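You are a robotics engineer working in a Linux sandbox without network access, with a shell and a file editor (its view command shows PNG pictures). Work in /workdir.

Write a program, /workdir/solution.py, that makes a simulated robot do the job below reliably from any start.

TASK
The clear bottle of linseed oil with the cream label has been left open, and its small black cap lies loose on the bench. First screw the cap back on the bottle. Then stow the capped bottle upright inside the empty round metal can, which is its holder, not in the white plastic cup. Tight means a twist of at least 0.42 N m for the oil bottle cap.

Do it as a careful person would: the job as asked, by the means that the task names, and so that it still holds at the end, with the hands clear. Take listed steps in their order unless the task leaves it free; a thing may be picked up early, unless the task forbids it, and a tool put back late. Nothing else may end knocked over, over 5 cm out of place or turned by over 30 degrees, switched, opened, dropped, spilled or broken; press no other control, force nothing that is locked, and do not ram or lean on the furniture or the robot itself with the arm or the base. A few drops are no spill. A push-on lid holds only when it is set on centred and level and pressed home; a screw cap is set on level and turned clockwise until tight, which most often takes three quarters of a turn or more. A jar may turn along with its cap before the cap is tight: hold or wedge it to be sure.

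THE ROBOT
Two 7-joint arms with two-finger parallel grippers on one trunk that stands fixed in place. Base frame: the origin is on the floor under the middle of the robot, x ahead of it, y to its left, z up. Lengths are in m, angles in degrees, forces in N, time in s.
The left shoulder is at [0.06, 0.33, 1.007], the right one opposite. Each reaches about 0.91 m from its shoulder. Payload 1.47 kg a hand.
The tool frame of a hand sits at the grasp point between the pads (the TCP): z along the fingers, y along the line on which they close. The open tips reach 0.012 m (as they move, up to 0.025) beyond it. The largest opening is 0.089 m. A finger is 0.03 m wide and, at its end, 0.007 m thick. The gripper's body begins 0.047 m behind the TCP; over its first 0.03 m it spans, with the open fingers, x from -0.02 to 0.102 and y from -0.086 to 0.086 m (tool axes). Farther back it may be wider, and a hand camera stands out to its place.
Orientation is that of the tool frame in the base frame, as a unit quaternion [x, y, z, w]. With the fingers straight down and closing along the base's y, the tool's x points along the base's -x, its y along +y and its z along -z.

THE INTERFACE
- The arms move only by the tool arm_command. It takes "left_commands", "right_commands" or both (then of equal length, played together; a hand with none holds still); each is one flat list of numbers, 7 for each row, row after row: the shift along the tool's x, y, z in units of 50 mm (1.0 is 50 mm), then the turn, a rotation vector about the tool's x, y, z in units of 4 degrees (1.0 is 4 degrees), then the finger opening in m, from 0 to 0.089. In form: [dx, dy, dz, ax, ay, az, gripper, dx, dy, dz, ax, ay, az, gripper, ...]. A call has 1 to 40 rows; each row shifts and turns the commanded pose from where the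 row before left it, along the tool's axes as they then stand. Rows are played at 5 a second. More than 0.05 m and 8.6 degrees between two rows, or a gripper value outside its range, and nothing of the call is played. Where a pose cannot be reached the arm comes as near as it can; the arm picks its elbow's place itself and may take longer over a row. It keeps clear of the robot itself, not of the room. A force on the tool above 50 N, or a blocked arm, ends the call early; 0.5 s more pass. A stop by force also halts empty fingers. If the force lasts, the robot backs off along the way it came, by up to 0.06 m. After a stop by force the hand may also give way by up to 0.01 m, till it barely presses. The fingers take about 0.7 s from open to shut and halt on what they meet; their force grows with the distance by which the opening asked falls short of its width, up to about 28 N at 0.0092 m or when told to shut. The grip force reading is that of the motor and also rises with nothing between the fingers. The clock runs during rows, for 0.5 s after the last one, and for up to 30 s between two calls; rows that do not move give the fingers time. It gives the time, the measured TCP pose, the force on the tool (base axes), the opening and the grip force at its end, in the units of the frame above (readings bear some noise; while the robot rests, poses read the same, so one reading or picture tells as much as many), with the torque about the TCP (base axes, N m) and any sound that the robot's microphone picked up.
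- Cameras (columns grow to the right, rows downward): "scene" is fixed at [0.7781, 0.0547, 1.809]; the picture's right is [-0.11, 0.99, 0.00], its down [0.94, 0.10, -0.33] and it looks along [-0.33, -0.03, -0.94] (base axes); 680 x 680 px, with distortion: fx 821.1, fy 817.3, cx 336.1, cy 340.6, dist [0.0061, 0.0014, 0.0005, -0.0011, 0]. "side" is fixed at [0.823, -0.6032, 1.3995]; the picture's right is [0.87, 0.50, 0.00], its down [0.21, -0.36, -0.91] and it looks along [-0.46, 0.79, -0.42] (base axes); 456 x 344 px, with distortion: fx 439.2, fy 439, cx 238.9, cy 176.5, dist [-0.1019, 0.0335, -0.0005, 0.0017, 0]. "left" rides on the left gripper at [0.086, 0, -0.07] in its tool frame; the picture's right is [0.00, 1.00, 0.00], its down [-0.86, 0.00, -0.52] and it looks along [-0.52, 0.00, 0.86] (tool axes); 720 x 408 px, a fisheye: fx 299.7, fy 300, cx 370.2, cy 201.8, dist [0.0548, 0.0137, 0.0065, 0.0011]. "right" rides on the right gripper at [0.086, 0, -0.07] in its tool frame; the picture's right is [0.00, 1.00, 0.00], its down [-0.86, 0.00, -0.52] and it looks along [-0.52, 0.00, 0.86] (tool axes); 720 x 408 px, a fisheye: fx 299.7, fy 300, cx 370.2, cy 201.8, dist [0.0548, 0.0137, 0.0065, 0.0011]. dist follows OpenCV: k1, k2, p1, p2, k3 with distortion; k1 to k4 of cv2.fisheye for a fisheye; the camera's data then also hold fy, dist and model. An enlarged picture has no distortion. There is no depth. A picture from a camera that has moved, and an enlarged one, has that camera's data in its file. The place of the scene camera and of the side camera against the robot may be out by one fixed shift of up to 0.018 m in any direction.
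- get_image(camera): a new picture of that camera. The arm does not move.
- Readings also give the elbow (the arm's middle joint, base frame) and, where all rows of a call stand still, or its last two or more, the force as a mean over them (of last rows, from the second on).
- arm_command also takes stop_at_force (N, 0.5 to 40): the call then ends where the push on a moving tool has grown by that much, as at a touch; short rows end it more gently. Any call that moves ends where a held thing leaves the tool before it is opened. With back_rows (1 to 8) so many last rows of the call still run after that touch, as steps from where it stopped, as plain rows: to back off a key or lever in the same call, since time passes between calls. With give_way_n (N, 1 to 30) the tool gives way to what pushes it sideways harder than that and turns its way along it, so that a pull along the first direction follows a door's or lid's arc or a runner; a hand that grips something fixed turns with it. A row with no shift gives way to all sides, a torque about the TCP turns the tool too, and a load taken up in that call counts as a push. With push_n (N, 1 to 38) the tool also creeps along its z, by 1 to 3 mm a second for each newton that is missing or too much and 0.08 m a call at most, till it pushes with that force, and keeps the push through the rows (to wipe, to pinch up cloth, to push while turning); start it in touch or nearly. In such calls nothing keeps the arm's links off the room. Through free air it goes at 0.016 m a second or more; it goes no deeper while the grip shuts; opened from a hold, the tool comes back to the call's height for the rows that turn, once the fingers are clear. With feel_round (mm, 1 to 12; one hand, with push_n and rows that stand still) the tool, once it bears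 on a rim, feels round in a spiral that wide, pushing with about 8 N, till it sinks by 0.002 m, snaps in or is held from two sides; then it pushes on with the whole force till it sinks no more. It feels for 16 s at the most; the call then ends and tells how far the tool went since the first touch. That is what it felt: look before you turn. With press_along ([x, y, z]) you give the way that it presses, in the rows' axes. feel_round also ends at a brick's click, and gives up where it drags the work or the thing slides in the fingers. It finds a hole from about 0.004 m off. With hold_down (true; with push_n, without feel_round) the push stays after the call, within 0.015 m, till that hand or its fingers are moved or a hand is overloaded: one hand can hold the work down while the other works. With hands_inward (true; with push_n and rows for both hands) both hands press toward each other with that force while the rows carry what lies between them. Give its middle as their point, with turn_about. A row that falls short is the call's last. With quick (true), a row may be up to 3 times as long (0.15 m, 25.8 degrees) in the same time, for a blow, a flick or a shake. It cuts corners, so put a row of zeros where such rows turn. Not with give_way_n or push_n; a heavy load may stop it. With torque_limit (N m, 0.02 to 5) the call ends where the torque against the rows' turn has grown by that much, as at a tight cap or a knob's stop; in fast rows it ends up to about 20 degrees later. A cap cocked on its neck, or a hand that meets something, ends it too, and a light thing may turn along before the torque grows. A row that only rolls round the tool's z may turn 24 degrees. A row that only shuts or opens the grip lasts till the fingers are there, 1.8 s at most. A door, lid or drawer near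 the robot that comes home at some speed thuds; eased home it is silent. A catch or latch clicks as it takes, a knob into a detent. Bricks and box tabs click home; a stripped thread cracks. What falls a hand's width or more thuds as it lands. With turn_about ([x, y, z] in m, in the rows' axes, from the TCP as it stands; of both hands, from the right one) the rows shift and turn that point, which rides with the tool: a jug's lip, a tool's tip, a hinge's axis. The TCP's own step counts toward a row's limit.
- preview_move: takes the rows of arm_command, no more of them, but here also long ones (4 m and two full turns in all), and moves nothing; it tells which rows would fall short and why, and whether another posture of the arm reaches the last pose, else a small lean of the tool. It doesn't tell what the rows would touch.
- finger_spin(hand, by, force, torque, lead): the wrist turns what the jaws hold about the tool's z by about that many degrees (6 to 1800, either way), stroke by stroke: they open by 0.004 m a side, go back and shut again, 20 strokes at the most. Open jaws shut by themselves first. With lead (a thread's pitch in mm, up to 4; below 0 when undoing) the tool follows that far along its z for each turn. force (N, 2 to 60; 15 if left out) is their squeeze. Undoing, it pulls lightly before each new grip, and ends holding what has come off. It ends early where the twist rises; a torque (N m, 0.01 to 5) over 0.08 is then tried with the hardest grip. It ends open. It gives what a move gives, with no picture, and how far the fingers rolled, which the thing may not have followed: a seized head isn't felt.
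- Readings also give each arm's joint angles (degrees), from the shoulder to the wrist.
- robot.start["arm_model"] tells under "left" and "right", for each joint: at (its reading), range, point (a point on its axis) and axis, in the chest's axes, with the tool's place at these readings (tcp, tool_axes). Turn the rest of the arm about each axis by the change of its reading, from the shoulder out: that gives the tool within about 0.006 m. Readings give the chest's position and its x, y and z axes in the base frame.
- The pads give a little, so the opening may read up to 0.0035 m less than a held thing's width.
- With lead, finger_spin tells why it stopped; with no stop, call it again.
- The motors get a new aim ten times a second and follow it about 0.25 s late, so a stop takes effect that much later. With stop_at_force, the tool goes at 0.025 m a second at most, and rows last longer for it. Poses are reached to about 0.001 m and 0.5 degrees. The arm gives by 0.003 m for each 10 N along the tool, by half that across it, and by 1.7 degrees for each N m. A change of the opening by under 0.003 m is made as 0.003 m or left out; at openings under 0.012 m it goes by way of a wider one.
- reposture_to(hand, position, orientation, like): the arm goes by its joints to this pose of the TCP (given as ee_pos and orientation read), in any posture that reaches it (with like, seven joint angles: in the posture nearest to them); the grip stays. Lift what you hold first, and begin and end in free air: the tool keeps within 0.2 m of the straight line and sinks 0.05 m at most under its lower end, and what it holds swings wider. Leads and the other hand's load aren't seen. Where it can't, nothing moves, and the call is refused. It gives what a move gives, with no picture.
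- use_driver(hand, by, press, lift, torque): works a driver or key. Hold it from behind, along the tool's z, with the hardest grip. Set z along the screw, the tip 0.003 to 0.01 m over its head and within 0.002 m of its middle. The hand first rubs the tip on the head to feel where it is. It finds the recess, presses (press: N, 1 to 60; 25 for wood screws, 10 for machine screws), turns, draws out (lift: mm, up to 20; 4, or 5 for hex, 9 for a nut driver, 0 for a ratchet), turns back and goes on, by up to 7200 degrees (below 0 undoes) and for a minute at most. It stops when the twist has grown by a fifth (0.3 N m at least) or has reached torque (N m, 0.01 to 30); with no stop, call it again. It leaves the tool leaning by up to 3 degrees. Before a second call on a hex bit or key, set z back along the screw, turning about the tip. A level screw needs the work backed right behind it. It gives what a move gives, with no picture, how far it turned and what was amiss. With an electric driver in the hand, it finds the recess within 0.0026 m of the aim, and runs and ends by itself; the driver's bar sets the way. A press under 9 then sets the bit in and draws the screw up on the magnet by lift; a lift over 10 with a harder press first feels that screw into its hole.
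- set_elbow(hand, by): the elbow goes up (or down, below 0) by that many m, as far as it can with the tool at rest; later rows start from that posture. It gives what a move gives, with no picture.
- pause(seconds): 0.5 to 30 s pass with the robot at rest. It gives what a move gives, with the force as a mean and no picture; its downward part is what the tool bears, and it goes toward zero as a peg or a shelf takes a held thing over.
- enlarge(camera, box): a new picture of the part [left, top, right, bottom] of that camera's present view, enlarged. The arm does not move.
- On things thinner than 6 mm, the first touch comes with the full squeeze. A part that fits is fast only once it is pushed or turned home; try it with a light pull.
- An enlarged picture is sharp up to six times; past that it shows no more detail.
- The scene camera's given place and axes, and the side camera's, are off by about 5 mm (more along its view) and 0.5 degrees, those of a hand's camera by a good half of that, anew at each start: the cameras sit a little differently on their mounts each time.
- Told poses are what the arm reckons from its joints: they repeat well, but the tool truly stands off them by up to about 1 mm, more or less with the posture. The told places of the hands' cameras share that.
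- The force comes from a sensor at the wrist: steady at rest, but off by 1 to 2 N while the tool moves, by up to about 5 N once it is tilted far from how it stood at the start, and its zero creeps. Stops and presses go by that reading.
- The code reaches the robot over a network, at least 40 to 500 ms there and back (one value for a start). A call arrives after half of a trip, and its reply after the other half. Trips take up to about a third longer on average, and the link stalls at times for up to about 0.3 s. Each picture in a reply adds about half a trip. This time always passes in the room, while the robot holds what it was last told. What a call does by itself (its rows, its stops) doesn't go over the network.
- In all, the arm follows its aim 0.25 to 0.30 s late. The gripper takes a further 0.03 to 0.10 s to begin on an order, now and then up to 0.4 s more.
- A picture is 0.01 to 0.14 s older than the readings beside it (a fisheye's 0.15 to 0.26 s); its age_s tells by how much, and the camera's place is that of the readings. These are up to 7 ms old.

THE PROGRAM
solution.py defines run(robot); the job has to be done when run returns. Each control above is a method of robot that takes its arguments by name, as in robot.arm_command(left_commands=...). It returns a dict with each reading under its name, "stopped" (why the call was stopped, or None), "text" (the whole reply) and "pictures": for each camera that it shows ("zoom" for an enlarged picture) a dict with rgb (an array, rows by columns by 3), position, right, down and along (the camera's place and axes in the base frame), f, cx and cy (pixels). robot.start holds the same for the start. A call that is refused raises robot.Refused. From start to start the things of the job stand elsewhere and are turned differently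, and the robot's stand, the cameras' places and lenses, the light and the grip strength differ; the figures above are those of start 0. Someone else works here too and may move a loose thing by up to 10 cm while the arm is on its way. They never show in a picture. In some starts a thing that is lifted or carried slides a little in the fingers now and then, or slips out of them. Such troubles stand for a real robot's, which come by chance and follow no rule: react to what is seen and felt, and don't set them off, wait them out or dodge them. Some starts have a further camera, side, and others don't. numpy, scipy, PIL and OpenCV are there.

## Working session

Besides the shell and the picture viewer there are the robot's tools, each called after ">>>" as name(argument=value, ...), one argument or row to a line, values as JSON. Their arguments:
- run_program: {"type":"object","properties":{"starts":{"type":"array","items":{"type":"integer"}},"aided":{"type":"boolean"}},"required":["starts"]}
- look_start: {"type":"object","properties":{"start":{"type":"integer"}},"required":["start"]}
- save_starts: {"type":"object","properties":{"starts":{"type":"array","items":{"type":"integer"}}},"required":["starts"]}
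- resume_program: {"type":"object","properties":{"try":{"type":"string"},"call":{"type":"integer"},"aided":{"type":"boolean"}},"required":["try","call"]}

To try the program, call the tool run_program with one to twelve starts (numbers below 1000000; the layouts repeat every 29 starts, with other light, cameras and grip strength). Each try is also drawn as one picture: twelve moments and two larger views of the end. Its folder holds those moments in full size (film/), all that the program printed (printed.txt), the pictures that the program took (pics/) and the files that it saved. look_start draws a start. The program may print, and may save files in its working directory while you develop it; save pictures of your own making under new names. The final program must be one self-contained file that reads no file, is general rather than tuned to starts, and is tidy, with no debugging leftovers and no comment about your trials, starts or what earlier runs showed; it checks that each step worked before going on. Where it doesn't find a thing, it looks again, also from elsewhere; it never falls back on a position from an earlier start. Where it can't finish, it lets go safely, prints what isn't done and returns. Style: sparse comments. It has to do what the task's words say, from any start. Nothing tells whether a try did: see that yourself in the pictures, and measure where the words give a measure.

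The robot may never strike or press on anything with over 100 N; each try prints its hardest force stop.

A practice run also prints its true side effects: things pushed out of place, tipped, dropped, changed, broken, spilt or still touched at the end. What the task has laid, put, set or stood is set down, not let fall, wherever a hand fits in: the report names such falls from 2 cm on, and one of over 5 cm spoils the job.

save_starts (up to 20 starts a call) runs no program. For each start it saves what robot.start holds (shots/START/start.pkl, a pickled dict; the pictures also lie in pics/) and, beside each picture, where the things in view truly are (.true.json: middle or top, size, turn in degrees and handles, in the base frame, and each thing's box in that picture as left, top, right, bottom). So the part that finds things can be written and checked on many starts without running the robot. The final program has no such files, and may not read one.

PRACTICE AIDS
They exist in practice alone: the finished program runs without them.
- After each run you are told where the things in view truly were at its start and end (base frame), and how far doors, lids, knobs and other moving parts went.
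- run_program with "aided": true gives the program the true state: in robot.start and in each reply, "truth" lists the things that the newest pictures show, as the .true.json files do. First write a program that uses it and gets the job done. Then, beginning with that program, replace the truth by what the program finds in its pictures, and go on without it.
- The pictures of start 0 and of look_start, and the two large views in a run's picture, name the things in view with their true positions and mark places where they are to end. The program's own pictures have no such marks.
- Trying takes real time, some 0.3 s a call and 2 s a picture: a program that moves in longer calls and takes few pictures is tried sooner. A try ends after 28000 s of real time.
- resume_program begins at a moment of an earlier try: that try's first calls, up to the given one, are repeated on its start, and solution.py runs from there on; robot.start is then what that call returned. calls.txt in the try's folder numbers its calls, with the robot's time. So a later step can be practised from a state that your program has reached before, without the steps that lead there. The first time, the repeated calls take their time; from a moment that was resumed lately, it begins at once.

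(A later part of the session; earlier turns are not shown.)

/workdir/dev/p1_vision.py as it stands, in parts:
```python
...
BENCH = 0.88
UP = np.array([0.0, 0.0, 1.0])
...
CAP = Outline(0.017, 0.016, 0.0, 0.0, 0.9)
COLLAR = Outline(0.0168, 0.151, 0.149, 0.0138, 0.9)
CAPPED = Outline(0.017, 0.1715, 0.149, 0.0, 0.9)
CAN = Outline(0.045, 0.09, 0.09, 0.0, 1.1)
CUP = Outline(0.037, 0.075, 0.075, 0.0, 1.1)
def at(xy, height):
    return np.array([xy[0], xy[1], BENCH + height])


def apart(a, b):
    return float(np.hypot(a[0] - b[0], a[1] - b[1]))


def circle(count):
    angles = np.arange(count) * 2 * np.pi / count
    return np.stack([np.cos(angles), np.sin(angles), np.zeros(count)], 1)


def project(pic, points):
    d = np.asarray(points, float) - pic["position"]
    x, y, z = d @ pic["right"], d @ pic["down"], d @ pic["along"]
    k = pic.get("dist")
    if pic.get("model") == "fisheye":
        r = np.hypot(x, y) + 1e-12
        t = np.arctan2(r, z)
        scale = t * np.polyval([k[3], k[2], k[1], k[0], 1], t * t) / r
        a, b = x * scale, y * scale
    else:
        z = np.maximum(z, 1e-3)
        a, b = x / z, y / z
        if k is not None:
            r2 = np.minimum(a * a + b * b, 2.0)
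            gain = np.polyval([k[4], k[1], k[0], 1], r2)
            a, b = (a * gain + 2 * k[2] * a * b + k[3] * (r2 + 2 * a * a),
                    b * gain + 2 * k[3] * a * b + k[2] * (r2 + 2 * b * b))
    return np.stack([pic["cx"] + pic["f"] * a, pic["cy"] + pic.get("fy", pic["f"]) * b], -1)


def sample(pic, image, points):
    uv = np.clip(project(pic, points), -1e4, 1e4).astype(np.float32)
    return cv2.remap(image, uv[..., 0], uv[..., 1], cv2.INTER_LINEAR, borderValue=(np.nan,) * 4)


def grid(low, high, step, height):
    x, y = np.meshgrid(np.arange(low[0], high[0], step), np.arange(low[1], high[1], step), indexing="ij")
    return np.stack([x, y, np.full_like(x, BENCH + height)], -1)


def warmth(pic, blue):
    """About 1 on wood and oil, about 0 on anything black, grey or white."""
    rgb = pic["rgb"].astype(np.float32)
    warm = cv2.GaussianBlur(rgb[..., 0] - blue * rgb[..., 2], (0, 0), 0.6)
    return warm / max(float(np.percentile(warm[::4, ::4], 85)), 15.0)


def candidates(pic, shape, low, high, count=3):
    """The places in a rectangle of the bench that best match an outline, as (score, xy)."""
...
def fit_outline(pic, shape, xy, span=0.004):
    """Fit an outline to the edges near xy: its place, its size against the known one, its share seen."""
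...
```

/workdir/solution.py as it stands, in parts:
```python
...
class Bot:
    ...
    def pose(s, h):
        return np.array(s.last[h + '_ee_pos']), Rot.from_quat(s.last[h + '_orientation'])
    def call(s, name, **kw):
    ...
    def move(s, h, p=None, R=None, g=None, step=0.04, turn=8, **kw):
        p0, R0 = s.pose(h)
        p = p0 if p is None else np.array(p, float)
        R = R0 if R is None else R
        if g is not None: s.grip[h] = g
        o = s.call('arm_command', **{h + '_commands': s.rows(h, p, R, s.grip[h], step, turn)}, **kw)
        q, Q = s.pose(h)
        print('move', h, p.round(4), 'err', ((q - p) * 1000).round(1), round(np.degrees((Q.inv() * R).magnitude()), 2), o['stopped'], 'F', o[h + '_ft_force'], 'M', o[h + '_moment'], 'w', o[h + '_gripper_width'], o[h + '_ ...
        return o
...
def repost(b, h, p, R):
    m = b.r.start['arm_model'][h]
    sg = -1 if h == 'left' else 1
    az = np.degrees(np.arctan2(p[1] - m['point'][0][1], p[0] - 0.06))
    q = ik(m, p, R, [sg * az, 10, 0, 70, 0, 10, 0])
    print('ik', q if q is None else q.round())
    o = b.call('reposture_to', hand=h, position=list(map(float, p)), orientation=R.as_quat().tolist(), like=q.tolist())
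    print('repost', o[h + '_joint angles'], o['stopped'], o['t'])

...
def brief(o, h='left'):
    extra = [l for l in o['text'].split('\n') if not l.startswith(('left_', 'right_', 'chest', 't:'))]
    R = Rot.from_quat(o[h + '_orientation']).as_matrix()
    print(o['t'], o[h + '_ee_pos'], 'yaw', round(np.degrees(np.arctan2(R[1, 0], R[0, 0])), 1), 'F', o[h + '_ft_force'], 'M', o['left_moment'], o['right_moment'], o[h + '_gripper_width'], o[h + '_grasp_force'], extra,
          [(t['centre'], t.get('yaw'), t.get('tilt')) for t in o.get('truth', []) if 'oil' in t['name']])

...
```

```bash
cd /workdir; cat > dev/p2_arm.py <<'E'


class Setback(Exception):
    """A step went wrong; the job lets go, looks at the bench afresh and goes on from there."""


OPEN = 0.089
HIGH = 0.25
DOWN = 90.0
SLANT = 27.0

# The open hand as balls (x, y, z, radius) in the tool frame. The last eight cover the wrist at any roll.
HAND = np.array(
    [(0, s * y, z, r) for s in (-1, 1) for y, z, r in (
        (0.05, 0.0, 0.018), (0.052, -0.03, 0.018), (0.075, -0.07, 0.015), (0.025, -0.075, 0.03), (0.015, -0.12, 0.038))]
    + [(0, 0, -0.17, 0.05), (-0.035, 0, -0.106, 0.03), (0.094, 0, -0.085, 0.022)]
    + [(0.105 * x, 0.105 * y, -0.25, 0.045) for x, y, _ in circle(8)])


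def attitude(yaw, pitch):
    """Tool axes as columns, for fingers that point along yaw and pitch below level, camera side up."""
    yaw, pitch = np.broadcast_arrays(np.radians(yaw), np.radians(pitch))
    x = np.stack([np.cos(yaw) * np.sin(pitch), np.sin(yaw) * np.sin(pitch), np.cos(pitch)], -1)
    z = np.stack([np.cos(yaw) * np.cos(pitch), np.sin(yaw) * np.cos(pitch), -np.sin(pitch)], -1)
    return np.stack([x, np.cross(z, x), z], -1)


def pointing(yaw, pitch):
    return attitude(yaw, pitch)[..., 2]


def near_angle(angle, to):
    return to + (angle - to + 180) % 360 - 180


class Arm:
    def __init__(self, robot, name):
        self.robot, self.name = robot, name
        self.side = 1 if name == "left" else -1
        self.shoulder = np.add(robot.start["chest position"], robot.start["arm_model"][name]["point"][0])
        self.grip = OPEN
        self.reply = robot.start
        self.aim_as_measured()

    def read(self, what):
        return np.array(self.reply[f"{self.name}_{what}"], float)

    @property
    def position(self):
        return self.read("ee_pos")

    @property
    def height(self):
        return self.position[2] - BENCH

    @property
    def width(self):
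        return float(self.read("gripper_width"))

    def bearing(self, xy):
        return np.degrees(np.arctan2(xy[1] - self.shoulder[1], xy[0] - self.shoulder[0]))

    def aim_as_measured(self):
        self.aim = self.position
        self.axes = Rotation.from_quat(self.read("orientation")).as_matrix()
        joints = self.read("joint angles")
        wound = self.bearing(self.aim) + self.side * (joints[6] + joints[4] * np.cos(np.radians(joints[5])))
        self.yaw = near_angle(np.degrees(np.arctan2(self.axes[0, 1], -self.axes[1, 1])), wound)
        self.pitch = np.degrees(np.arctan2(-self.axes[2, 2], self.axes[2, 0]))

    def stretch(self, positions, yaw, pitch):
        """Metres by which poses are too far out, and too close in for comfort."""
        z = pointing(yaw, pitch)
        wrist = positions - 0.247 * z - self.shoulder
        along, length = (wrist * z).sum(-1), np.linalg.norm(wrist, axis=-1)
        across = np.sqrt(np.maximum(length ** 2 - along ** 2, 0))
        return np.maximum(np.hypot(along, across - 0.076) - 0.635, 0), np.maximum(0.3 - length, 0)

    def play(self, rows, **options):
        """Play rows; tells why they were stopped, or None."""
        for first in range(0, len(rows), 40):
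            flat = [float(value) for row in rows[first:first + 40] for value in (*row, self.grip)]
            self.reply = self.robot.arm_command(**{f"{self.name}_commands": flat}, **options)
            if self.reply["stopped"] or "push_n" in options:
                self.aim_as_measured()
            if self.reply["stopped"]:
                return self.reply["stopped"]
        return None

    def head_for(self, position, yaw=None, pitch=None, step=0.04, **options):
        yaw = self.yaw if yaw is None else yaw
        pitch = self.pitch if pitch is None else pitch
        turn = np.hypot(yaw - self.yaw, pitch - self.pitch)
        count = int(max(np.linalg.norm(position - self.aim) / step, turn / 7)) + 1
        way = np.linspace([*self.aim, self.yaw, self.pitch], [*position, yaw, pitch], count + 1)[1:]
        rows = []
        for *point, self.yaw, self.pitch in way:
            axes = attitude(self.yaw, self.pitch)
            spin = Rotation.from_matrix(self.axes.T @ axes).as_rotvec(degrees=True)
            rows.append([*(self.axes.T @ (point - self.aim) / 0.05), *(spin / 4)])
            self.aim, self.axes = np.array(point), axes
        return self.play(rows, **options)

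    def move(self, position, yaw=None, pitch=None, step=0.04, **options):
        stopped = self.head_for(position, yaw, pitch, step, **options)
        if not stopped and np.linalg.norm(self.position - position) > 0.004:
            self.rest()
            self.aim_as_measured()
            stopped = self.head_for(position, yaw, pitch, step, **options)
        if stopped or np.linalg.norm(self.position - position) > 0.006:
            self.aim_as_measured()
            raise Setback(stopped or f"the {self.name} hand fell short of its aim")

    def lower(self, height, step, force):
        """Go straight down; tells whether something was touched before that height."""
        return bool(self.head_for(at(self.aim, height), step=step, stop_at_force=force))

    def rest(self):
        self.reply = self.robot.pause(seconds=0.5)

    def set_grip(self, width):
        self.grip = width
        self.play([[0] * 6] * 2)

    def holds(self, width):
        return self.grip < width - 0.008 and abs(self.width - width) < 0.005

    def travel(self, position, yaw, pitch):
        """Take the empty hand to a pose by a way above everything on the bench."""
        if self.height < HIGH - 0.025:
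            self.move(at(self.aim, HIGH - 0.02))
        above = at(position, max(position[2] - BENCH, HIGH - 0.02))
        self.head_for(above, yaw, pitch)
        astray = Rotation.from_quat(self.read("orientation")).inv() * Rotation.from_matrix(attitude(yaw, pitch))
        if (np.linalg.norm(self.position - above) > 0.006 or astray.magnitude() > 0.03
                or abs(self.read("joint angles")[4]) > 100):
            like = [-self.side * self.bearing(above), 0, 0, 110, 0, 1.5 * pitch - 55, self.side * (yaw - self.bearing(above))]
            self.reply = self.robot.reposture_to(
                hand=self.name, position=above.tolist(), like=[float(angle) for angle in like],
                orientation=Rotation.from_matrix(attitude(yaw, pitch)).as_quat().tolist())
            self.rest()
            self.aim_as_measured()
        if np.linalg.norm(self.aim - position) > 0.002:
            self.move(position, yaw, pitch, step=0.025)

    def park(self):
        self.travel(np.array([0.34, self.side * 0.33, BENCH + 0.33]), 135 if self.side > 0 else 160, DOWN)


# Radius and height of each thing as an obstacle.
BULK = {"bottle": (0.03, 0.172), "cap": (0.019, 0.034), "can": (0.045, 0.09), "cup": (0.038, 0.075)}


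class Bench:
    """What the cameras tell about the bench and the things on it."""

    LOW, FAR, CELL = np.array([0.3, -0.8]), np.array([1.05, 0.7]), 0.004

    def __init__(self, robot):
        self.robot = robot
        self.shape = {"bottle": COLLAR, "cap": CAP, "can": CAN, "cup": CUP}
        self.place = {}
        self.mount = {camera: np.zeros(3) for camera in ("scene", "left", "right")}
        self.edge = None
        self.free = None

    @staticmethod
    def camera_axes(pic):
        return np.stack([pic["right"], pic["down"], pic["along"]], 1)

    def corrected(self, pic):
        told = pic.get("told", pic["position"])
        return dict(pic, told=told, position=told + self.camera_axes(pic) @ self.mount[pic["camera"]])

    def look(self, camera):
        return self.corrected(dict(self.robot.get_image(camera=camera)["pictures"][camera], camera=camera))

    def enlarge(self, pic, point, radius):
        uv = project(pic, point + radius * circle(12))
        size = np.array(pic["rgb"].shape[1::-1])
        half = np.clip(np.ptp(uv, axis=0).max() / 2, 45, size.min() / 2 - 1)
        middle = np.clip(uv.mean(0), half, size - half)
        reply = self.robot.enlarge(camera=pic["camera"], box=[int(v) for v in (*(middle - half), *(middle + half))])
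        return self.corrected(dict(reply["pictures"]["zoom"], camera=pic["camera"]))

    def find(self, pic, shape, near=None, radius=0.13):
        """The fit of an outline near a place, or anywhere on the bench; None where it is not seen."""
        low, high = (self.LOW, self.FAR) if near is None else (near[:2] - radius, near[:2] + radius)
        for score, xy in candidates(pic, shape, low, high):
            if score < (0.17 if shape.inner else 0.4):
                break
            view = pic
            distance = np.linalg.norm(at(xy, shape.top) - pic["position"])
            if shape.radius * pic["f"] / distance < (60 if shape.inner else 28):
                view = self.enlarge(pic, at(xy, shape.top), shape.radius + 0.025)
                xy = candidates(view, shape, xy - 0.012, xy + 0.012, 1)[0][1]
            fit = fit_outline(view, shape, xy)
            if abs(fit.scale - 1.01) < 0.04 + 0.012 / distance and fit.share > 0.42 and fit.against < 0.2 * fit.share:
                return fit
        return None

    def update(self, name, pic, radius=0.13):
        """Look for a thing round its last place; tells how far it has moved, or None where it is not seen."""
        before = self.place.get(name)
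        fit = self.find(pic, self.shape[name], before, radius)
        if fit is None:
            return None
        self.place[name] = fit.xy
        return 0.0 if before is None else apart(before, fit.xy)

    def align_scene_camera(self, pictures):
        """The hands' cameras know their places better than the scene camera does."""
        shifts = []
        for shape in self.shape.values():
            xy = candidates(pictures["scene"], shape, self.LOW, self.FAR, 1)[0][1]
            xy = fit_outline(pictures["scene"], shape, xy).xy
            for hand in ("left", "right"):
                score, seen = candidates(pictures[hand], shape, xy - 0.035, xy + 0.035, 1)[0]
                if score > 0.7:
                    shifts.append(fit_outline(pictures[hand], shape, seen).xy - xy)
        if len(shifts) > 1:
            self.mount["scene"] = self.camera_axes(pictures["scene"]).T @ [*np.median(shifts, 0), 0]

    def map_surface(self, pic):
        """Find the bench's front edge, and how far each spot is from whatever else lies about."""
        points = grid(self.LOW, self.FAR, self.CELL, 0.0)
        rgb = sample(pic, cv2.GaussianBlur(pic["rgb"].astype(np.float32), (0, 0), 1.0), points)
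        tint = -np.diff(rgb, axis=-1) / (rgb.sum(-1, keepdims=True) + 30)
        seen = np.isfinite(tint[..., 0])
        usual = np.median(tint[sample(pic, warmth(pic, 1.0), points) > 0.6], 0)
        wood = np.linalg.norm(tint - usual, axis=-1) < 0.55 * np.linalg.norm(usual)
        labels = ndimage.label(ndimage.binary_opening(wood, iterations=2))[0]
        top = labels == np.argmax(np.bincount(labels[labels > 0]))
        first, columns = top.argmax(0), np.arange(top.shape[1])
        self.edge = self.LOW[0] + self.CELL * np.percentile(first[(first > 3) & seen[first - 3, columns]], 30)

        other = seen & ~wood & (points[..., 0] > self.edge + 0.01)
        for name, xy in self.place.items():
            radius, height = BULK[name]
            for level in np.linspace(0, height, 6):
                ray = pic["position"] + (points - pic["position"]) * (1 - level / (pic["position"][2] - BENCH))
                other &= np.linalg.norm(ray[..., :2] - xy, axis=-1) > radius + 0.012
        other = ndimage.binary_opening(other, np.ones((6, 6)))
        self.free = ndimage.distance_transform_edt(~other) * self.CELL if other.any() else np.ones(other.shape)

    def clutter_gap(self, points):
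        cells = np.clip(np.rint((points[..., :2] - self.LOW) / self.CELL).astype(int), 0, np.array(self.free.shape) - 1)
        return self.free[cells[..., 0], cells[..., 1]]

    def gap(self, points, things):
        """Distance from points to the nearest of some things."""
        gap = np.ones(points.shape[:-1])
        for name, xy in things.items():
            radius, height = BULK[name]
            beside, above = np.linalg.norm(points[..., :2] - xy, axis=-1) - radius, points[..., 2] - BENCH - height
            gap = np.minimum(gap, np.hypot(beside.clip(0), above.clip(0)) + np.maximum(beside, above).clip(None, 0))
        return gap

    def others(self, *names):
        return {name: xy for name, xy in self.place.items() if name not in names}

    def footing_cost(self, points, radius, things):
        """0 where a round thing has ample room on the bench; over 1 where it has none."""
        room = np.minimum(self.gap(points * [1, 1, 0] + BENCH * UP, things), self.clutter_gap(points))
        return (1 - (np.minimum(room, points[..., 0] - self.edge) - radius - 0.005) / 0.025).clip(0)

    def pose_cost(self, arm, positions, yaw, pitch, things):
        """0 for poses with ample room and reach; over 1 where the hand would hit something or fall short."""
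        balls = positions[..., None, :] + HAND[:, :3] @ np.swapaxes(attitude(yaw, pitch), -1, -2)
        room = (self.gap(balls, things) - HAND[:, 3]).min(-1)
        over_bench = np.hypot((self.edge - balls[..., 0]).clip(0), (balls[..., 2] - BENCH).clip(0)) - HAND[:, 3]
        room = np.minimum(room, over_bench[..., -8:].min(-1))
        clutter = (0.03 + HAND[:, 3] - self.clutter_gap(balls)).clip(0).mean(-1)
        too_far, too_close = arm.stretch(positions, yaw, pitch)
        return (1 - room / 0.03).clip(0) ** 2 + 10 * clutter + 100 * too_far + 4 * too_close
E
cat > dev/p3_job.py <<'E'


BOTTLE_WIDTH, CAP_WIDTH = 0.059, 0.0335
FETCH_HEIGHT, HOLD_HEIGHT, STOW_HEIGHT = 0.098, 0.078, 0.111
HOLD_PITCH = 9.0
CAP_GRIP = 0.027            # TCP over the cap's lower edge; the fingertips end 3 mm above it
NECK_TOP, THREAD_TOP = 0.168, 0.159
NECK_VIEW = 0.235
TIGHT, TWIST_AIM = 0.42, 0.6


def side_grip(xy, height, yaw, pitch):
    """Where the TCP is when the fingers hold the standing bottle at that height."""
    return at(xy, height) - 0.005 * pointing(yaw, pitch)


class Job:
    def __init__(self, robot):
        self.robot = robot
        self.left, self.right = Arm(robot, "left"), Arm(robot, "right")
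        self.bench = Bench(robot)
        self.place = self.bench.place
        self.cap_on = self.tight = self.stowed = False

    def run(self):
        self.bench.align_scene_camera(self.robot.start["pictures"])
        for _ in range(6):
            try:
                self.survey()
                if not self.tight:
                    hold_yaw = self.bring_bottle()
                    self.hold_bottle(hold_yaw)
                    if not self.cap_on:
                        self.pick_cap()
                        self.seat_cap()
                    self.tighten()
                self.stow()
                print("Done: the cap is tight and the bottle stands in the can.")
                return
            except (Setback, self.robot.Refused) as why:
                print(f"Setback: {why}")
                self.let_go()
        print("Not done:", "the bottle is not in the can." if self.tight
              else "the cap is not tight and the bottle is not in the can.")

    def let_go(self):
        for arm in (self.left, self.right):
            try:
                arm.rest()
                arm.aim_as_measured()
                if arm.holds(BOTTLE_WIDTH) or arm.holds(CAP_WIDTH):
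                    arm.lower(0.02, 0.004, 3)
                self.withdraw(arm)
            except (Setback, self.robot.Refused) as why:
                print(f"The {arm.name} hand did not get clear: {why}")

    def withdraw(self, arm):
        arm.set_grip(0.05 if arm.pitch > 70 and arm.width < 0.045 else max(arm.grip, OPEN * (arm.width > arm.grip + 0.003)) or OPEN)
        if arm.height < HIGH - 0.025:
            if arm.pitch < 70:
                arm.move(arm.aim - 0.05 * pointing(arm.yaw, arm.pitch), step=0.015)
            arm.move(at(arm.aim, NECK_VIEW), pitch=max(arm.pitch, SLANT), step=0.025)

    def survey(self):
        self.left.park()
        self.right.park()
        self.place.clear()
        scene = self.bench.look("scene")
        wanted = ["bottle", "can", "cup"] + ["cap"] * (not self.cap_on)
        for name in wanted:
            self.bench.update(name, scene)
        self.bench.map_surface(scene)
        for name in wanted:
            if name not in self.place and not self.search(name) and name != "cup":
                raise Setback(f"the {name} is not to be seen")
        print("Found", {name: xy.round(3).tolist() for name, xy in self.place.items()}, self.bench.edge)

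    def search(self, name):
        """Look for a thing with the hands' cameras, from one place after another."""
        arms = (self.right, self.left) if name in ("can", "cup") else (self.left, self.right)
        if any(self.bench.update(name, self.bench.look(arm.name)) is not None for arm in arms):
            return True
        for arm in arms:
            for x, y in ((0.48, 0.35), (0.48, 0.1), (0.65, 0.05), (0.65, 0.3)):
                arm.travel(at((x, arm.side * y), 0.3), arm.bearing((x, arm.side * y)), 40)
                if self.bench.update(name, self.bench.look(arm.name)) is not None:
                    break
            arm.park()
            if name in self.place:
                return True
        return False

    def check(self, name, arm, limit):
        moved = self.bench.update(name, self.bench.look(arm.name), limit + 0.01)
        if moved is None or moved > limit:
            raise Setback(f"the {name} is not where it was")

    def side_yaw(self, arm, xy, height, things):
        """The best direction for a slanted grip round the bottle at a place, and its cost."""
        offsets = np.arange(-50, 51, 5.0)
        yaws = arm.bearing(xy) + offsets
        grips = side_grip(xy, height, yaws, SLANT)
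        cost = np.maximum(self.bench.pose_cost(arm, grips, yaws, SLANT, things),
                          self.bench.pose_cost(arm, grips - 0.05 * pointing(yaws, SLANT), yaws, SLANT, things))
        cost += 100 * arm.stretch(grips + 0.11 * UP, yaws, SLANT)[0]
        best = np.argmin(cost + 0.002 * np.abs(offsets))
        return yaws[best], cost[best]

    def top_yaw(self, xy, things):
        """The best turn of the left hand for a grip on the cap at a place, and its cost."""
        yaws = self.left.bearing(xy) + np.arange(-140, 141, 10.0)
        cost = self.bench.pose_cost(self.left, at(xy, CAP_GRIP), yaws, DOWN, things)
        best = np.argmin(cost + 0.0005 * np.abs(yaws - 90))
        return yaws[best], cost[best]

    def work_place(self, things):
        """Where the right wrist hangs off the bench and the left hand can come from above: cost, place, yaw."""
        spots = [np.array([self.bench.edge + x, y]) for x in (0.075, 0.1) for y in np.arange(-0.15, 0.3, 0.015)]
        yaws = np.arange(-10, 31, 5.0)
        options = []
        for xy in [self.place["bottle"]] + spots:
            cost = self.bench.pose_cost(self.right, side_grip(xy, HOLD_HEIGHT, yaws, HOLD_PITCH), yaws, HOLD_PITCH, things)
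            cost += 0.003 * np.abs(yaws - 15) + 100 * self.left.stretch(at(xy, NECK_VIEW + 0.015), 0, DOWN)[0]
            cost += max(0, xy[1] - 0.1) * 6 + max(0, self.bench.edge + 0.1 - xy[0])
            cost += 100 * max(0, self.bench.edge + 0.05 - xy[0])
            if xy is not self.place["bottle"]:
                cost += 0.2 + 0.5 * abs(xy[1] - 0.07) + self.bench.footing_cost(at(xy, 0), 0.03, things)
            if "cap" in things:
                cost += (max(0, 0.16 - apart(xy, self.place["cap"])) / 0.05) ** 2
            options.append((cost.min(), xy, yaws[cost.argmin()]))
        return min(options, key=lambda option: option[0])

    def carry_low(self, arm, name, goal, yaw):
        """Take a held thing to a goal just over the bench, round whatever is in the way."""
        start, things = arm.aim, self.bench.others(name)
        middle = (start + goal) / 2
        vias = grid(middle - 0.2, middle + 0.201, 0.025, middle[2] - BENCH).reshape(-1, 3)
        ways = np.concatenate([np.linspace(start, vias, 12, axis=1), np.linspace(vias, goal, 12, axis=1)], 1)
        cost = np.maximum(self.bench.footing_cost(ways, BULK[name][0] + 0.005, things),
                          self.bench.pose_cost(arm, ways, np.linspace(arm.yaw, yaw, 24), arm.pitch, things))
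        length = np.linalg.norm(vias - start, axis=1) + np.linalg.norm(vias - goal, axis=1)
        best = np.argmin(cost.max(1) + 2 * cost.mean(1) + 2 * length + 0.1 * np.linalg.norm(vias - middle, axis=1))
        blocked = cost[best].max() > max(1, cost[best, 0], cost[best, -1])
        via, lift = (middle, 0.11 * UP) if blocked else (vias[best], 0.008 * UP)
        arm.move(start + lift, step=0.01)
        arm.move(via + lift, (arm.yaw + yaw) / 2, step=0.015)
        arm.move(goal + lift, yaw, step=0.015)
        touched = arm.lower(goal[2] - BENCH - 0.005, 0.004 if blocked else 0.001, 3)
        if not touched or arm.position[2] > goal[2] + 0.012:
            raise Setback(f"the {name} did not come to stand on the bench")

    def reach_bottle(self, arm, yaw, height):
        """Bring the open fingers round the standing bottle, with a look at every stage."""
        arm.grip = OPEN
        back = pointing(yaw, SLANT)
        arm.travel(at(at(self.place["bottle"], 0) - 0.06 * back, HIGH), yaw, SLANT + 8)
        self.check("bottle", arm, 0.03)
        arm.move(side_grip(self.place["bottle"], height, yaw, SLANT) - 0.05 * back, pitch=SLANT, step=0.025)
        self.check("bottle", arm, 0.012)
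        arm.move(side_grip(self.place["bottle"], height, yaw, SLANT), step=0.012)
        self.check("bottle", arm, 0.007)

    def clasp_bottle(self, arm):
        arm.set_grip(BOTTLE_WIDTH + 0.007)
        arm.set_grip(0.0)
        if not arm.holds(BOTTLE_WIDTH):
            raise Setback("the bottle is not between the fingers")

    def bring_bottle(self):
        """Stand the open bottle where both hands can work on it; tells the direction to hold it from."""
        cost, spot, hold_yaw = self.work_place(self.bench.others("bottle"))
        if cost > 0.9 and not self.cap_on:
            cost, spot, hold_yaw = self.work_place(self.bench.others("bottle", "cap"))
            if apart(spot, self.place["cap"]) < 0.14:
                self.move_cap_away(spot)
        print("work", round(cost, 2), spot, hold_yaw)
        if cost > 1.4:
            raise Setback("there is no room to work on the bottle")
        if spot is self.place["bottle"]:
            return hold_yaw
        things = self.bench.others("bottle")
        plans = [(arm, *self.side_yaw(arm, self.place["bottle"], FETCH_HEIGHT, things)) for arm in (self.left, self.right)]
        arm, yaw, cost = min(plans, key=lambda plan: plan[2] - 0.2 * plan[0].side)
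        print("fetch", arm.name, yaw, cost)
        self.reach_bottle(arm, yaw, FETCH_HEIGHT)
        scene = self.bench.look("scene")
        for name in things:
            if (self.bench.update(name, scene) or 0) > 0.02:
                raise Setback(f"the {name} has been moved")
        self.clasp_bottle(arm)
        yaw = self.side_yaw(arm, spot, FETCH_HEIGHT, things)[0]
        self.carry_low(arm, "bottle", side_grip(spot, FETCH_HEIGHT, yaw, SLANT), yaw)
        self.place["bottle"] = spot
        self.withdraw(arm)
        if arm is self.right:
            arm.park()
        return hold_yaw

    def move_cap_away(self, spot):
        things = self.bench.others("cap")
        options = [xy for xy in grid((self.bench.edge + 0.1, 0.0), (self.bench.edge + 0.25, 0.45), 0.025, 0).reshape(-1, 3)
                   if apart(xy, spot) > 0.17 and xy[1] > spot[1]]
        goal = min(options, key=lambda xy: apart(xy, self.place["cap"]) + self.top_yaw(xy, things)[1]
                   + self.bench.footing_cost(xy, 0.05, things) + 100 * self.left.stretch(xy + HIGH * UP, 0, DOWN)[0])
        self.pick_cap()
        self.carry_low(self.left, "cap", at(goal, CAP_GRIP), self.top_yaw(goal, things)[0])
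        self.place["cap"] = goal[:2]
        self.withdraw(self.left)

    def calibrate_left_camera(self):
        """Two looks at the neck from opposite sides tell how the camera sits on its mount."""
        shape, rows, sights = self.bench.shape["bottle"], [], []
        for turn in (0, 150):
            xy = self.place["bottle"]
            self.left.travel(at(xy, NECK_VIEW), self.left.bearing(xy) + turn, DOWN)
            self.left.rest()
            pic = self.bench.look("left")
            fit = self.bench.find(pic, shape, xy, 0.03)
            if fit is None:
                raise Setback("the bottle is not where it was")
            sights.append(pic["position"] + (at(fit.xy, shape.top) - pic["position"]) / fit.scale - (BENCH + shape.top) * UP)
            rows.append(np.c_[np.eye(3)[:, :2], -self.bench.camera_axes(pic)])
        answer = np.linalg.lstsq(np.vstack(rows), np.concatenate(sights), rcond=None)[0]
        mount = self.bench.mount["left"] + answer[2:]
        print("mount", (mount * 1000).round(1), answer[:2])
        if np.linalg.norm(mount[:2]) > 0.01:
            raise Setback("the bottle has been moved")
        self.bench.mount["left"], self.place["bottle"] = mount, answer[:2]

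    def hold_bottle(self, yaw):
        self.calibrate_left_camera()
        xy = self.place["bottle"]
        self.left.travel(at((xy[0] - 0.05, xy[1] + 0.25), HIGH), 100, DOWN)
        self.reach_bottle(self.right, yaw, STOW_HEIGHT)
        if apart(xy, self.place["bottle"]) > 0.01:
            raise Setback("the bottle has been moved")
        self.place["bottle"] = xy
        self.right.move(side_grip(xy, HOLD_HEIGHT, yaw, HOLD_PITCH), pitch=HOLD_PITCH, step=0.004, stop_at_force=8)
        self.clasp_bottle(self.right)

    def pick_cap(self):
        arm = self.left
        yaw, cost = self.top_yaw(self.place["cap"], self.bench.others("cap"))
        print("cap yaw", yaw, cost)
        arm.grip = 0.056
        arm.travel(at(self.place["cap"], 0.21), yaw, DOWN)
        self.check("cap", arm, 0.025)
        arm.move(at(self.place["cap"], 0.07), step=0.025)
        arm.rest()
        self.check("cap", arm, 0.012)
        arm.move(at(self.place["cap"], CAP_GRIP), step=0.005, stop_at_force=5)
        arm.set_grip(CAP_WIDTH + 0.005)
        arm.set_grip(0.0)
        if not arm.holds(CAP_WIDTH):
            raise Setback("the cap is not between the fingers")

    def seat_cap(self):
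        arm = self.left
        arm.move(at(arm.aim, NECK_VIEW))
        arm.move(at(self.place["bottle"], NECK_VIEW), arm.bearing(self.place["bottle"]) + 150)
        arm.rest()
        self.check("bottle", arm, 0.01)
        arm.move(at(self.place["bottle"], NECK_TOP + CAP_GRIP + 0.008), step=0.01)
        if not arm.lower(THREAD_TOP + CAP_GRIP - 0.005, 0.0012, 4) or not arm.holds(CAP_WIDTH):
            raise Setback("the cap did not meet the neck")
        on_rim = THREAD_TOP + CAP_GRIP + 0.004
        print("touch", arm.height - CAP_GRIP)
        if arm.height > on_rim:
            arm.play([[0] * 6] * 10, push_n=8, feel_round=5)
            print("felt", arm.height - CAP_GRIP)
        if arm.height > on_rim or not arm.holds(CAP_WIDTH):
            raise Setback("the cap does not go over the neck")
        self.cap_on = True
        self.bench.shape["bottle"] = CAPPED
        del self.place["cap"]

    def twist(self):
        """Both wrists feel the twist between the cap and the bottle."""
        return (self.left.reply["left_moment"][2] - self.left.reply["right_moment"][2]) / 2

    def tighten(self):
        arm = self.left
        arm.rest()
        zero = self.twist()
        turned = 0
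        while turned < 1000:
            room = arm.read("joint angles")[6] + 165
            before = arm.yaw
            stopped = arm.play([[0, 0, 0, 0, 0, 1.5]] * int(min(room, 120) / 6), push_n=5, torque_limit=0.25)
            turned += before - arm.yaw
            print("turned", turned, arm.height - CAP_GRIP, stopped, self.twist() - zero)
            if stopped or room < 20:
                break
        twist = 0
        for _ in range(14):
            arm.play([[0, 0, 0, 0, 0, 0.75], [0] * 6])
            twist = self.twist() - zero
            print("twist", round(twist, 2), end=" ")
            if twist > TWIST_AIM:
                break
        print(arm.height - CAP_GRIP)
        if twist < TIGHT + 0.05:
            raise Setback("the cap did not come tight")
        self.tight = True
        self.withdraw(arm)
        arm.park()
        self.withdraw(self.right)

    def stow(self):
        arm, bench = self.right, self.bench
        bench.update("can", bench.look("scene"))
        can_yaw = self.side_yaw(arm, self.place["can"], STOW_HEIGHT, bench.others("can", "bottle"))[0]
        arm.grip = OPEN
        arm.travel(at(self.place["can"], HIGH) - 0.05 * pointing(can_yaw, 0), can_yaw, SLANT + 8)
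        can_view = bench.look("right")
        if bench.update("can", can_view) is None:
            raise Setback("the can is not where it was")
        yaw = self.side_yaw(arm, self.place["bottle"], STOW_HEIGHT, bench.others("bottle"))[0]
        self.reach_bottle(arm, yaw, STOW_HEIGHT)
        self.clasp_bottle(arm)
        pic = bench.look("right")
        held = arm.position + 0.005 * pointing(yaw, SLANT)
        fit = bench.find(pic, CAPPED, held, 0.012)
        if fit:
            sight = pic["position"] + (at(fit.xy, CAPPED.top) - pic["position"]) / fit.scale
            bench.mount["right"] += bench.camera_axes(pic).T @ (at(held, CAPPED.top) - sight)
            bench.update("can", bench.corrected(can_view), 0.02)
        print("right mount", (bench.mount["right"] * 1000).round(1), self.place["can"])
        can_yaw = self.side_yaw(arm, self.place["can"], STOW_HEIGHT, bench.others("can", "bottle"))[0]
        goal = side_grip(self.place["can"], STOW_HEIGHT, can_yaw, SLANT)
        arm.move(arm.aim + 0.108 * UP, step=0.02)
        arm.move(goal + 0.108 * UP, can_yaw, step=0.03)
        bench.look("right")
        touched = arm.lower(goal[2] - BENCH - 0.004, 0.004, 3)
        print("lowered", arm.position[2] - goal[2])
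        if not touched or arm.position[2] > goal[2] + 0.03:
            raise Setback("the bottle did not reach the can's floor")
        self.place["bottle"] = self.place["can"]
        self.withdraw(arm)
        self.check("bottle", arm, 0.02)
        self.check("can", arm, 0.02)


def run(robot):
    Job(robot).run()
E
cat > dev/debug.py <<'E'


class _Spy:
    def __init__(s, robot):
        s._r = robot; s.start = robot.start; s.Refused = robot.Refused; s.n = 0; s.log = open('log.txt', 'w'); s.seen = {}
    def __getattr__(s, name):
        f = getattr(s._r, name)
        def g(**kw):
            import sys
            fr = sys._getframe(1); who = []
            while fr and fr.f_code.co_name != 'run': who.append(fr.f_code.co_name); fr = fr.f_back
            s.n += 1
            o = f(**kw)
            h = kw.get('hand') or ('left' if 'left_commands' in kw else 'right' if 'right_commands' in kw else None)
            line = f"{s.n} {'<'.join(w for w in who if w not in ('play', 'head_for'))} {kw.get('camera', '')}"
            if h and 't' in o:
                line += f" t{o['t']} {h[0]} {o[h + '_ee_pos']} F{o[h + '_ft_force']} w{o[h + '_gripper_width']} g{o[h + '_grasp_force']} q{[round(a) for a in o[h + '_joint angles']]}"
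            if 't' in o:
                line += ' ' + ' | '.join(l for l in o['text'].split('\n') if not l.startswith(('left_', 'right_', 'chest', 't:', 'left joints', 'right joints')))
            for t in o.get('truth', []):
                k = t['name'].split()[-1]
                v = (t['centre'], t.get('tilt'))
                if k in ('bottle', 'cap', 'can', 'cup') and s.seen.get(k) != v:
                    s.seen[k] = v; line += f' #{k}{v[0]}^{v[1]}'
            s.log.write(line.replace(', ', ',') + '\n'); s.log.flush()
            return o
        return g


_run = run
def run(robot):
    global print
    import builtins
    spy = _Spy(robot)
    def print(*a, **k):
        builtins.print('>>', *a, file=spy.log)
        if str(a[0])[:1].isupper() and a[0] != 'Found': builtins.print(*a, **k)
    find = Bench.find
    def logged(self, pic, shape, near=None, radius=0.13):
        r = find(self, pic, shape, near, radius)
        spy.log.write(f"   find {pic['camera']} r{shape.radius} h{shape.top:.3f} -> {r and (r.xy.round(4).tolist(), np.round(r[1:], 3).tolist())}\n")
        return r
    Bench.find = logged
    _run(spy)
E
cat > dev/build.sh <<'E'
#!/bin/bash
cd /workdir; cat dev/p1_vision.py dev/p2_arm.py dev/p3_job.py > dev/main.py
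if [ "$1" = clean ]; then cp dev/main.py solution.py; else cat dev/main.py $2 dev/debug.py > solution.py; fi
python3 -m py_compile solution.py
E
chmod +x dev/build.sh; dev/build.sh
```

```text
(no output)
```

>>> run_program(
  starts=[0,1],
  aided=true,
)

```text
start 0: the program ran to its end; ended at 148 s after 104 calls; force stops 0; side effects: none; picture: runs/012_start0/film.png
truly, at the start (base frame, m): linseed oil bottle middle [0.692, 0.105, 0.964], turned -152.0 degrees; quench can middle [0.532, -0.164, 0.925], turned 55.0 degrees; oil bottle cap middle [0.6, 0.25, 0.888], turned 180.0 degrees; mixing cup middle [0.68, 0.0, 0.918], turned 180.0 degrees
truly, at the end (base frame, m): linseed oil bottle middle [0.53, -0.166, 0.968], turned 176.0 degrees; quench can middle [0.532, -0.164, 0.925], turned 55.0 degrees; oil bottle cap middle [0.53, -0.166, 1.048], turned -94.0 degrees; mixing cup middle [0.68, 0.0, 0.918], turned 180.0 degrees; cordless drill middle [0.772, -0.446, 0.991], turned -120.0 degrees; vice screw bar middle [0.408, 0.67, 0.926], turned to 0.0 degrees (shut 0.0, open 200.0)
truly, parts that move: vice screw bar turns from 0 (shut) to 200 (open) degrees: 0 at the start, 0 to 0 on the way, 0 at the end; vice jaw slides from 0 (shut) to 80 (open) mm: -0 at the start, -0 to -0 on the way, -0 at the end
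Done: the cap is tight and the bottle stands in the can.

start 1: the program ran to its end; ended at 229 s after 158 calls; force stops 0; side effects: none; picture: runs/012_start1/film.png
truly, at the start (base frame, m): linseed oil bottle middle [0.793, 0.023, 0.964], turned -132.0 degrees; quench can middle [0.561, -0.036, 0.925], turned -119.0 degrees; mixing cup middle [0.68, -0.1, 0.918], turned 180.0 degrees
truly, at the end (base frame, m): linseed oil bottle middle [0.557, -0.021, 0.968], turned -134.0 degrees; quench can middle [0.559, -0.022, 0.925], turned -120.0 degrees; oil bottle cap middle [0.557, -0.021, 1.048], turned -50.0 degrees; mixing cup middle [0.68, -0.1, 0.918], turned 180.0 degrees; vice screw bar middle [0.408, 0.57, 0.926], turned to 0.0 degrees (shut 0.0, open 200.0); vice jaw middle [0.483, 0.57, 0.95], slid to -0.0 (shut 0.0, open 0.08)
truly, parts that move: vice screw bar turns from 0 (shut) to 200 (open) degrees: 0 at the start, 0 to 0 on the way, 0 at the end; vice jaw slides from 0 (shut) to 80 (open) mm: -0 at the start, -0 to -0 on the way, -0 at the end; left side bench drawer slides from 0 (shut) to 385 (open) mm: 0 at the start, 0 to 0 on the way, 0 at the end
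Setback: the bottle did not reach the can's floor
Done: the cap is tight and the bottle stands in the can.
```

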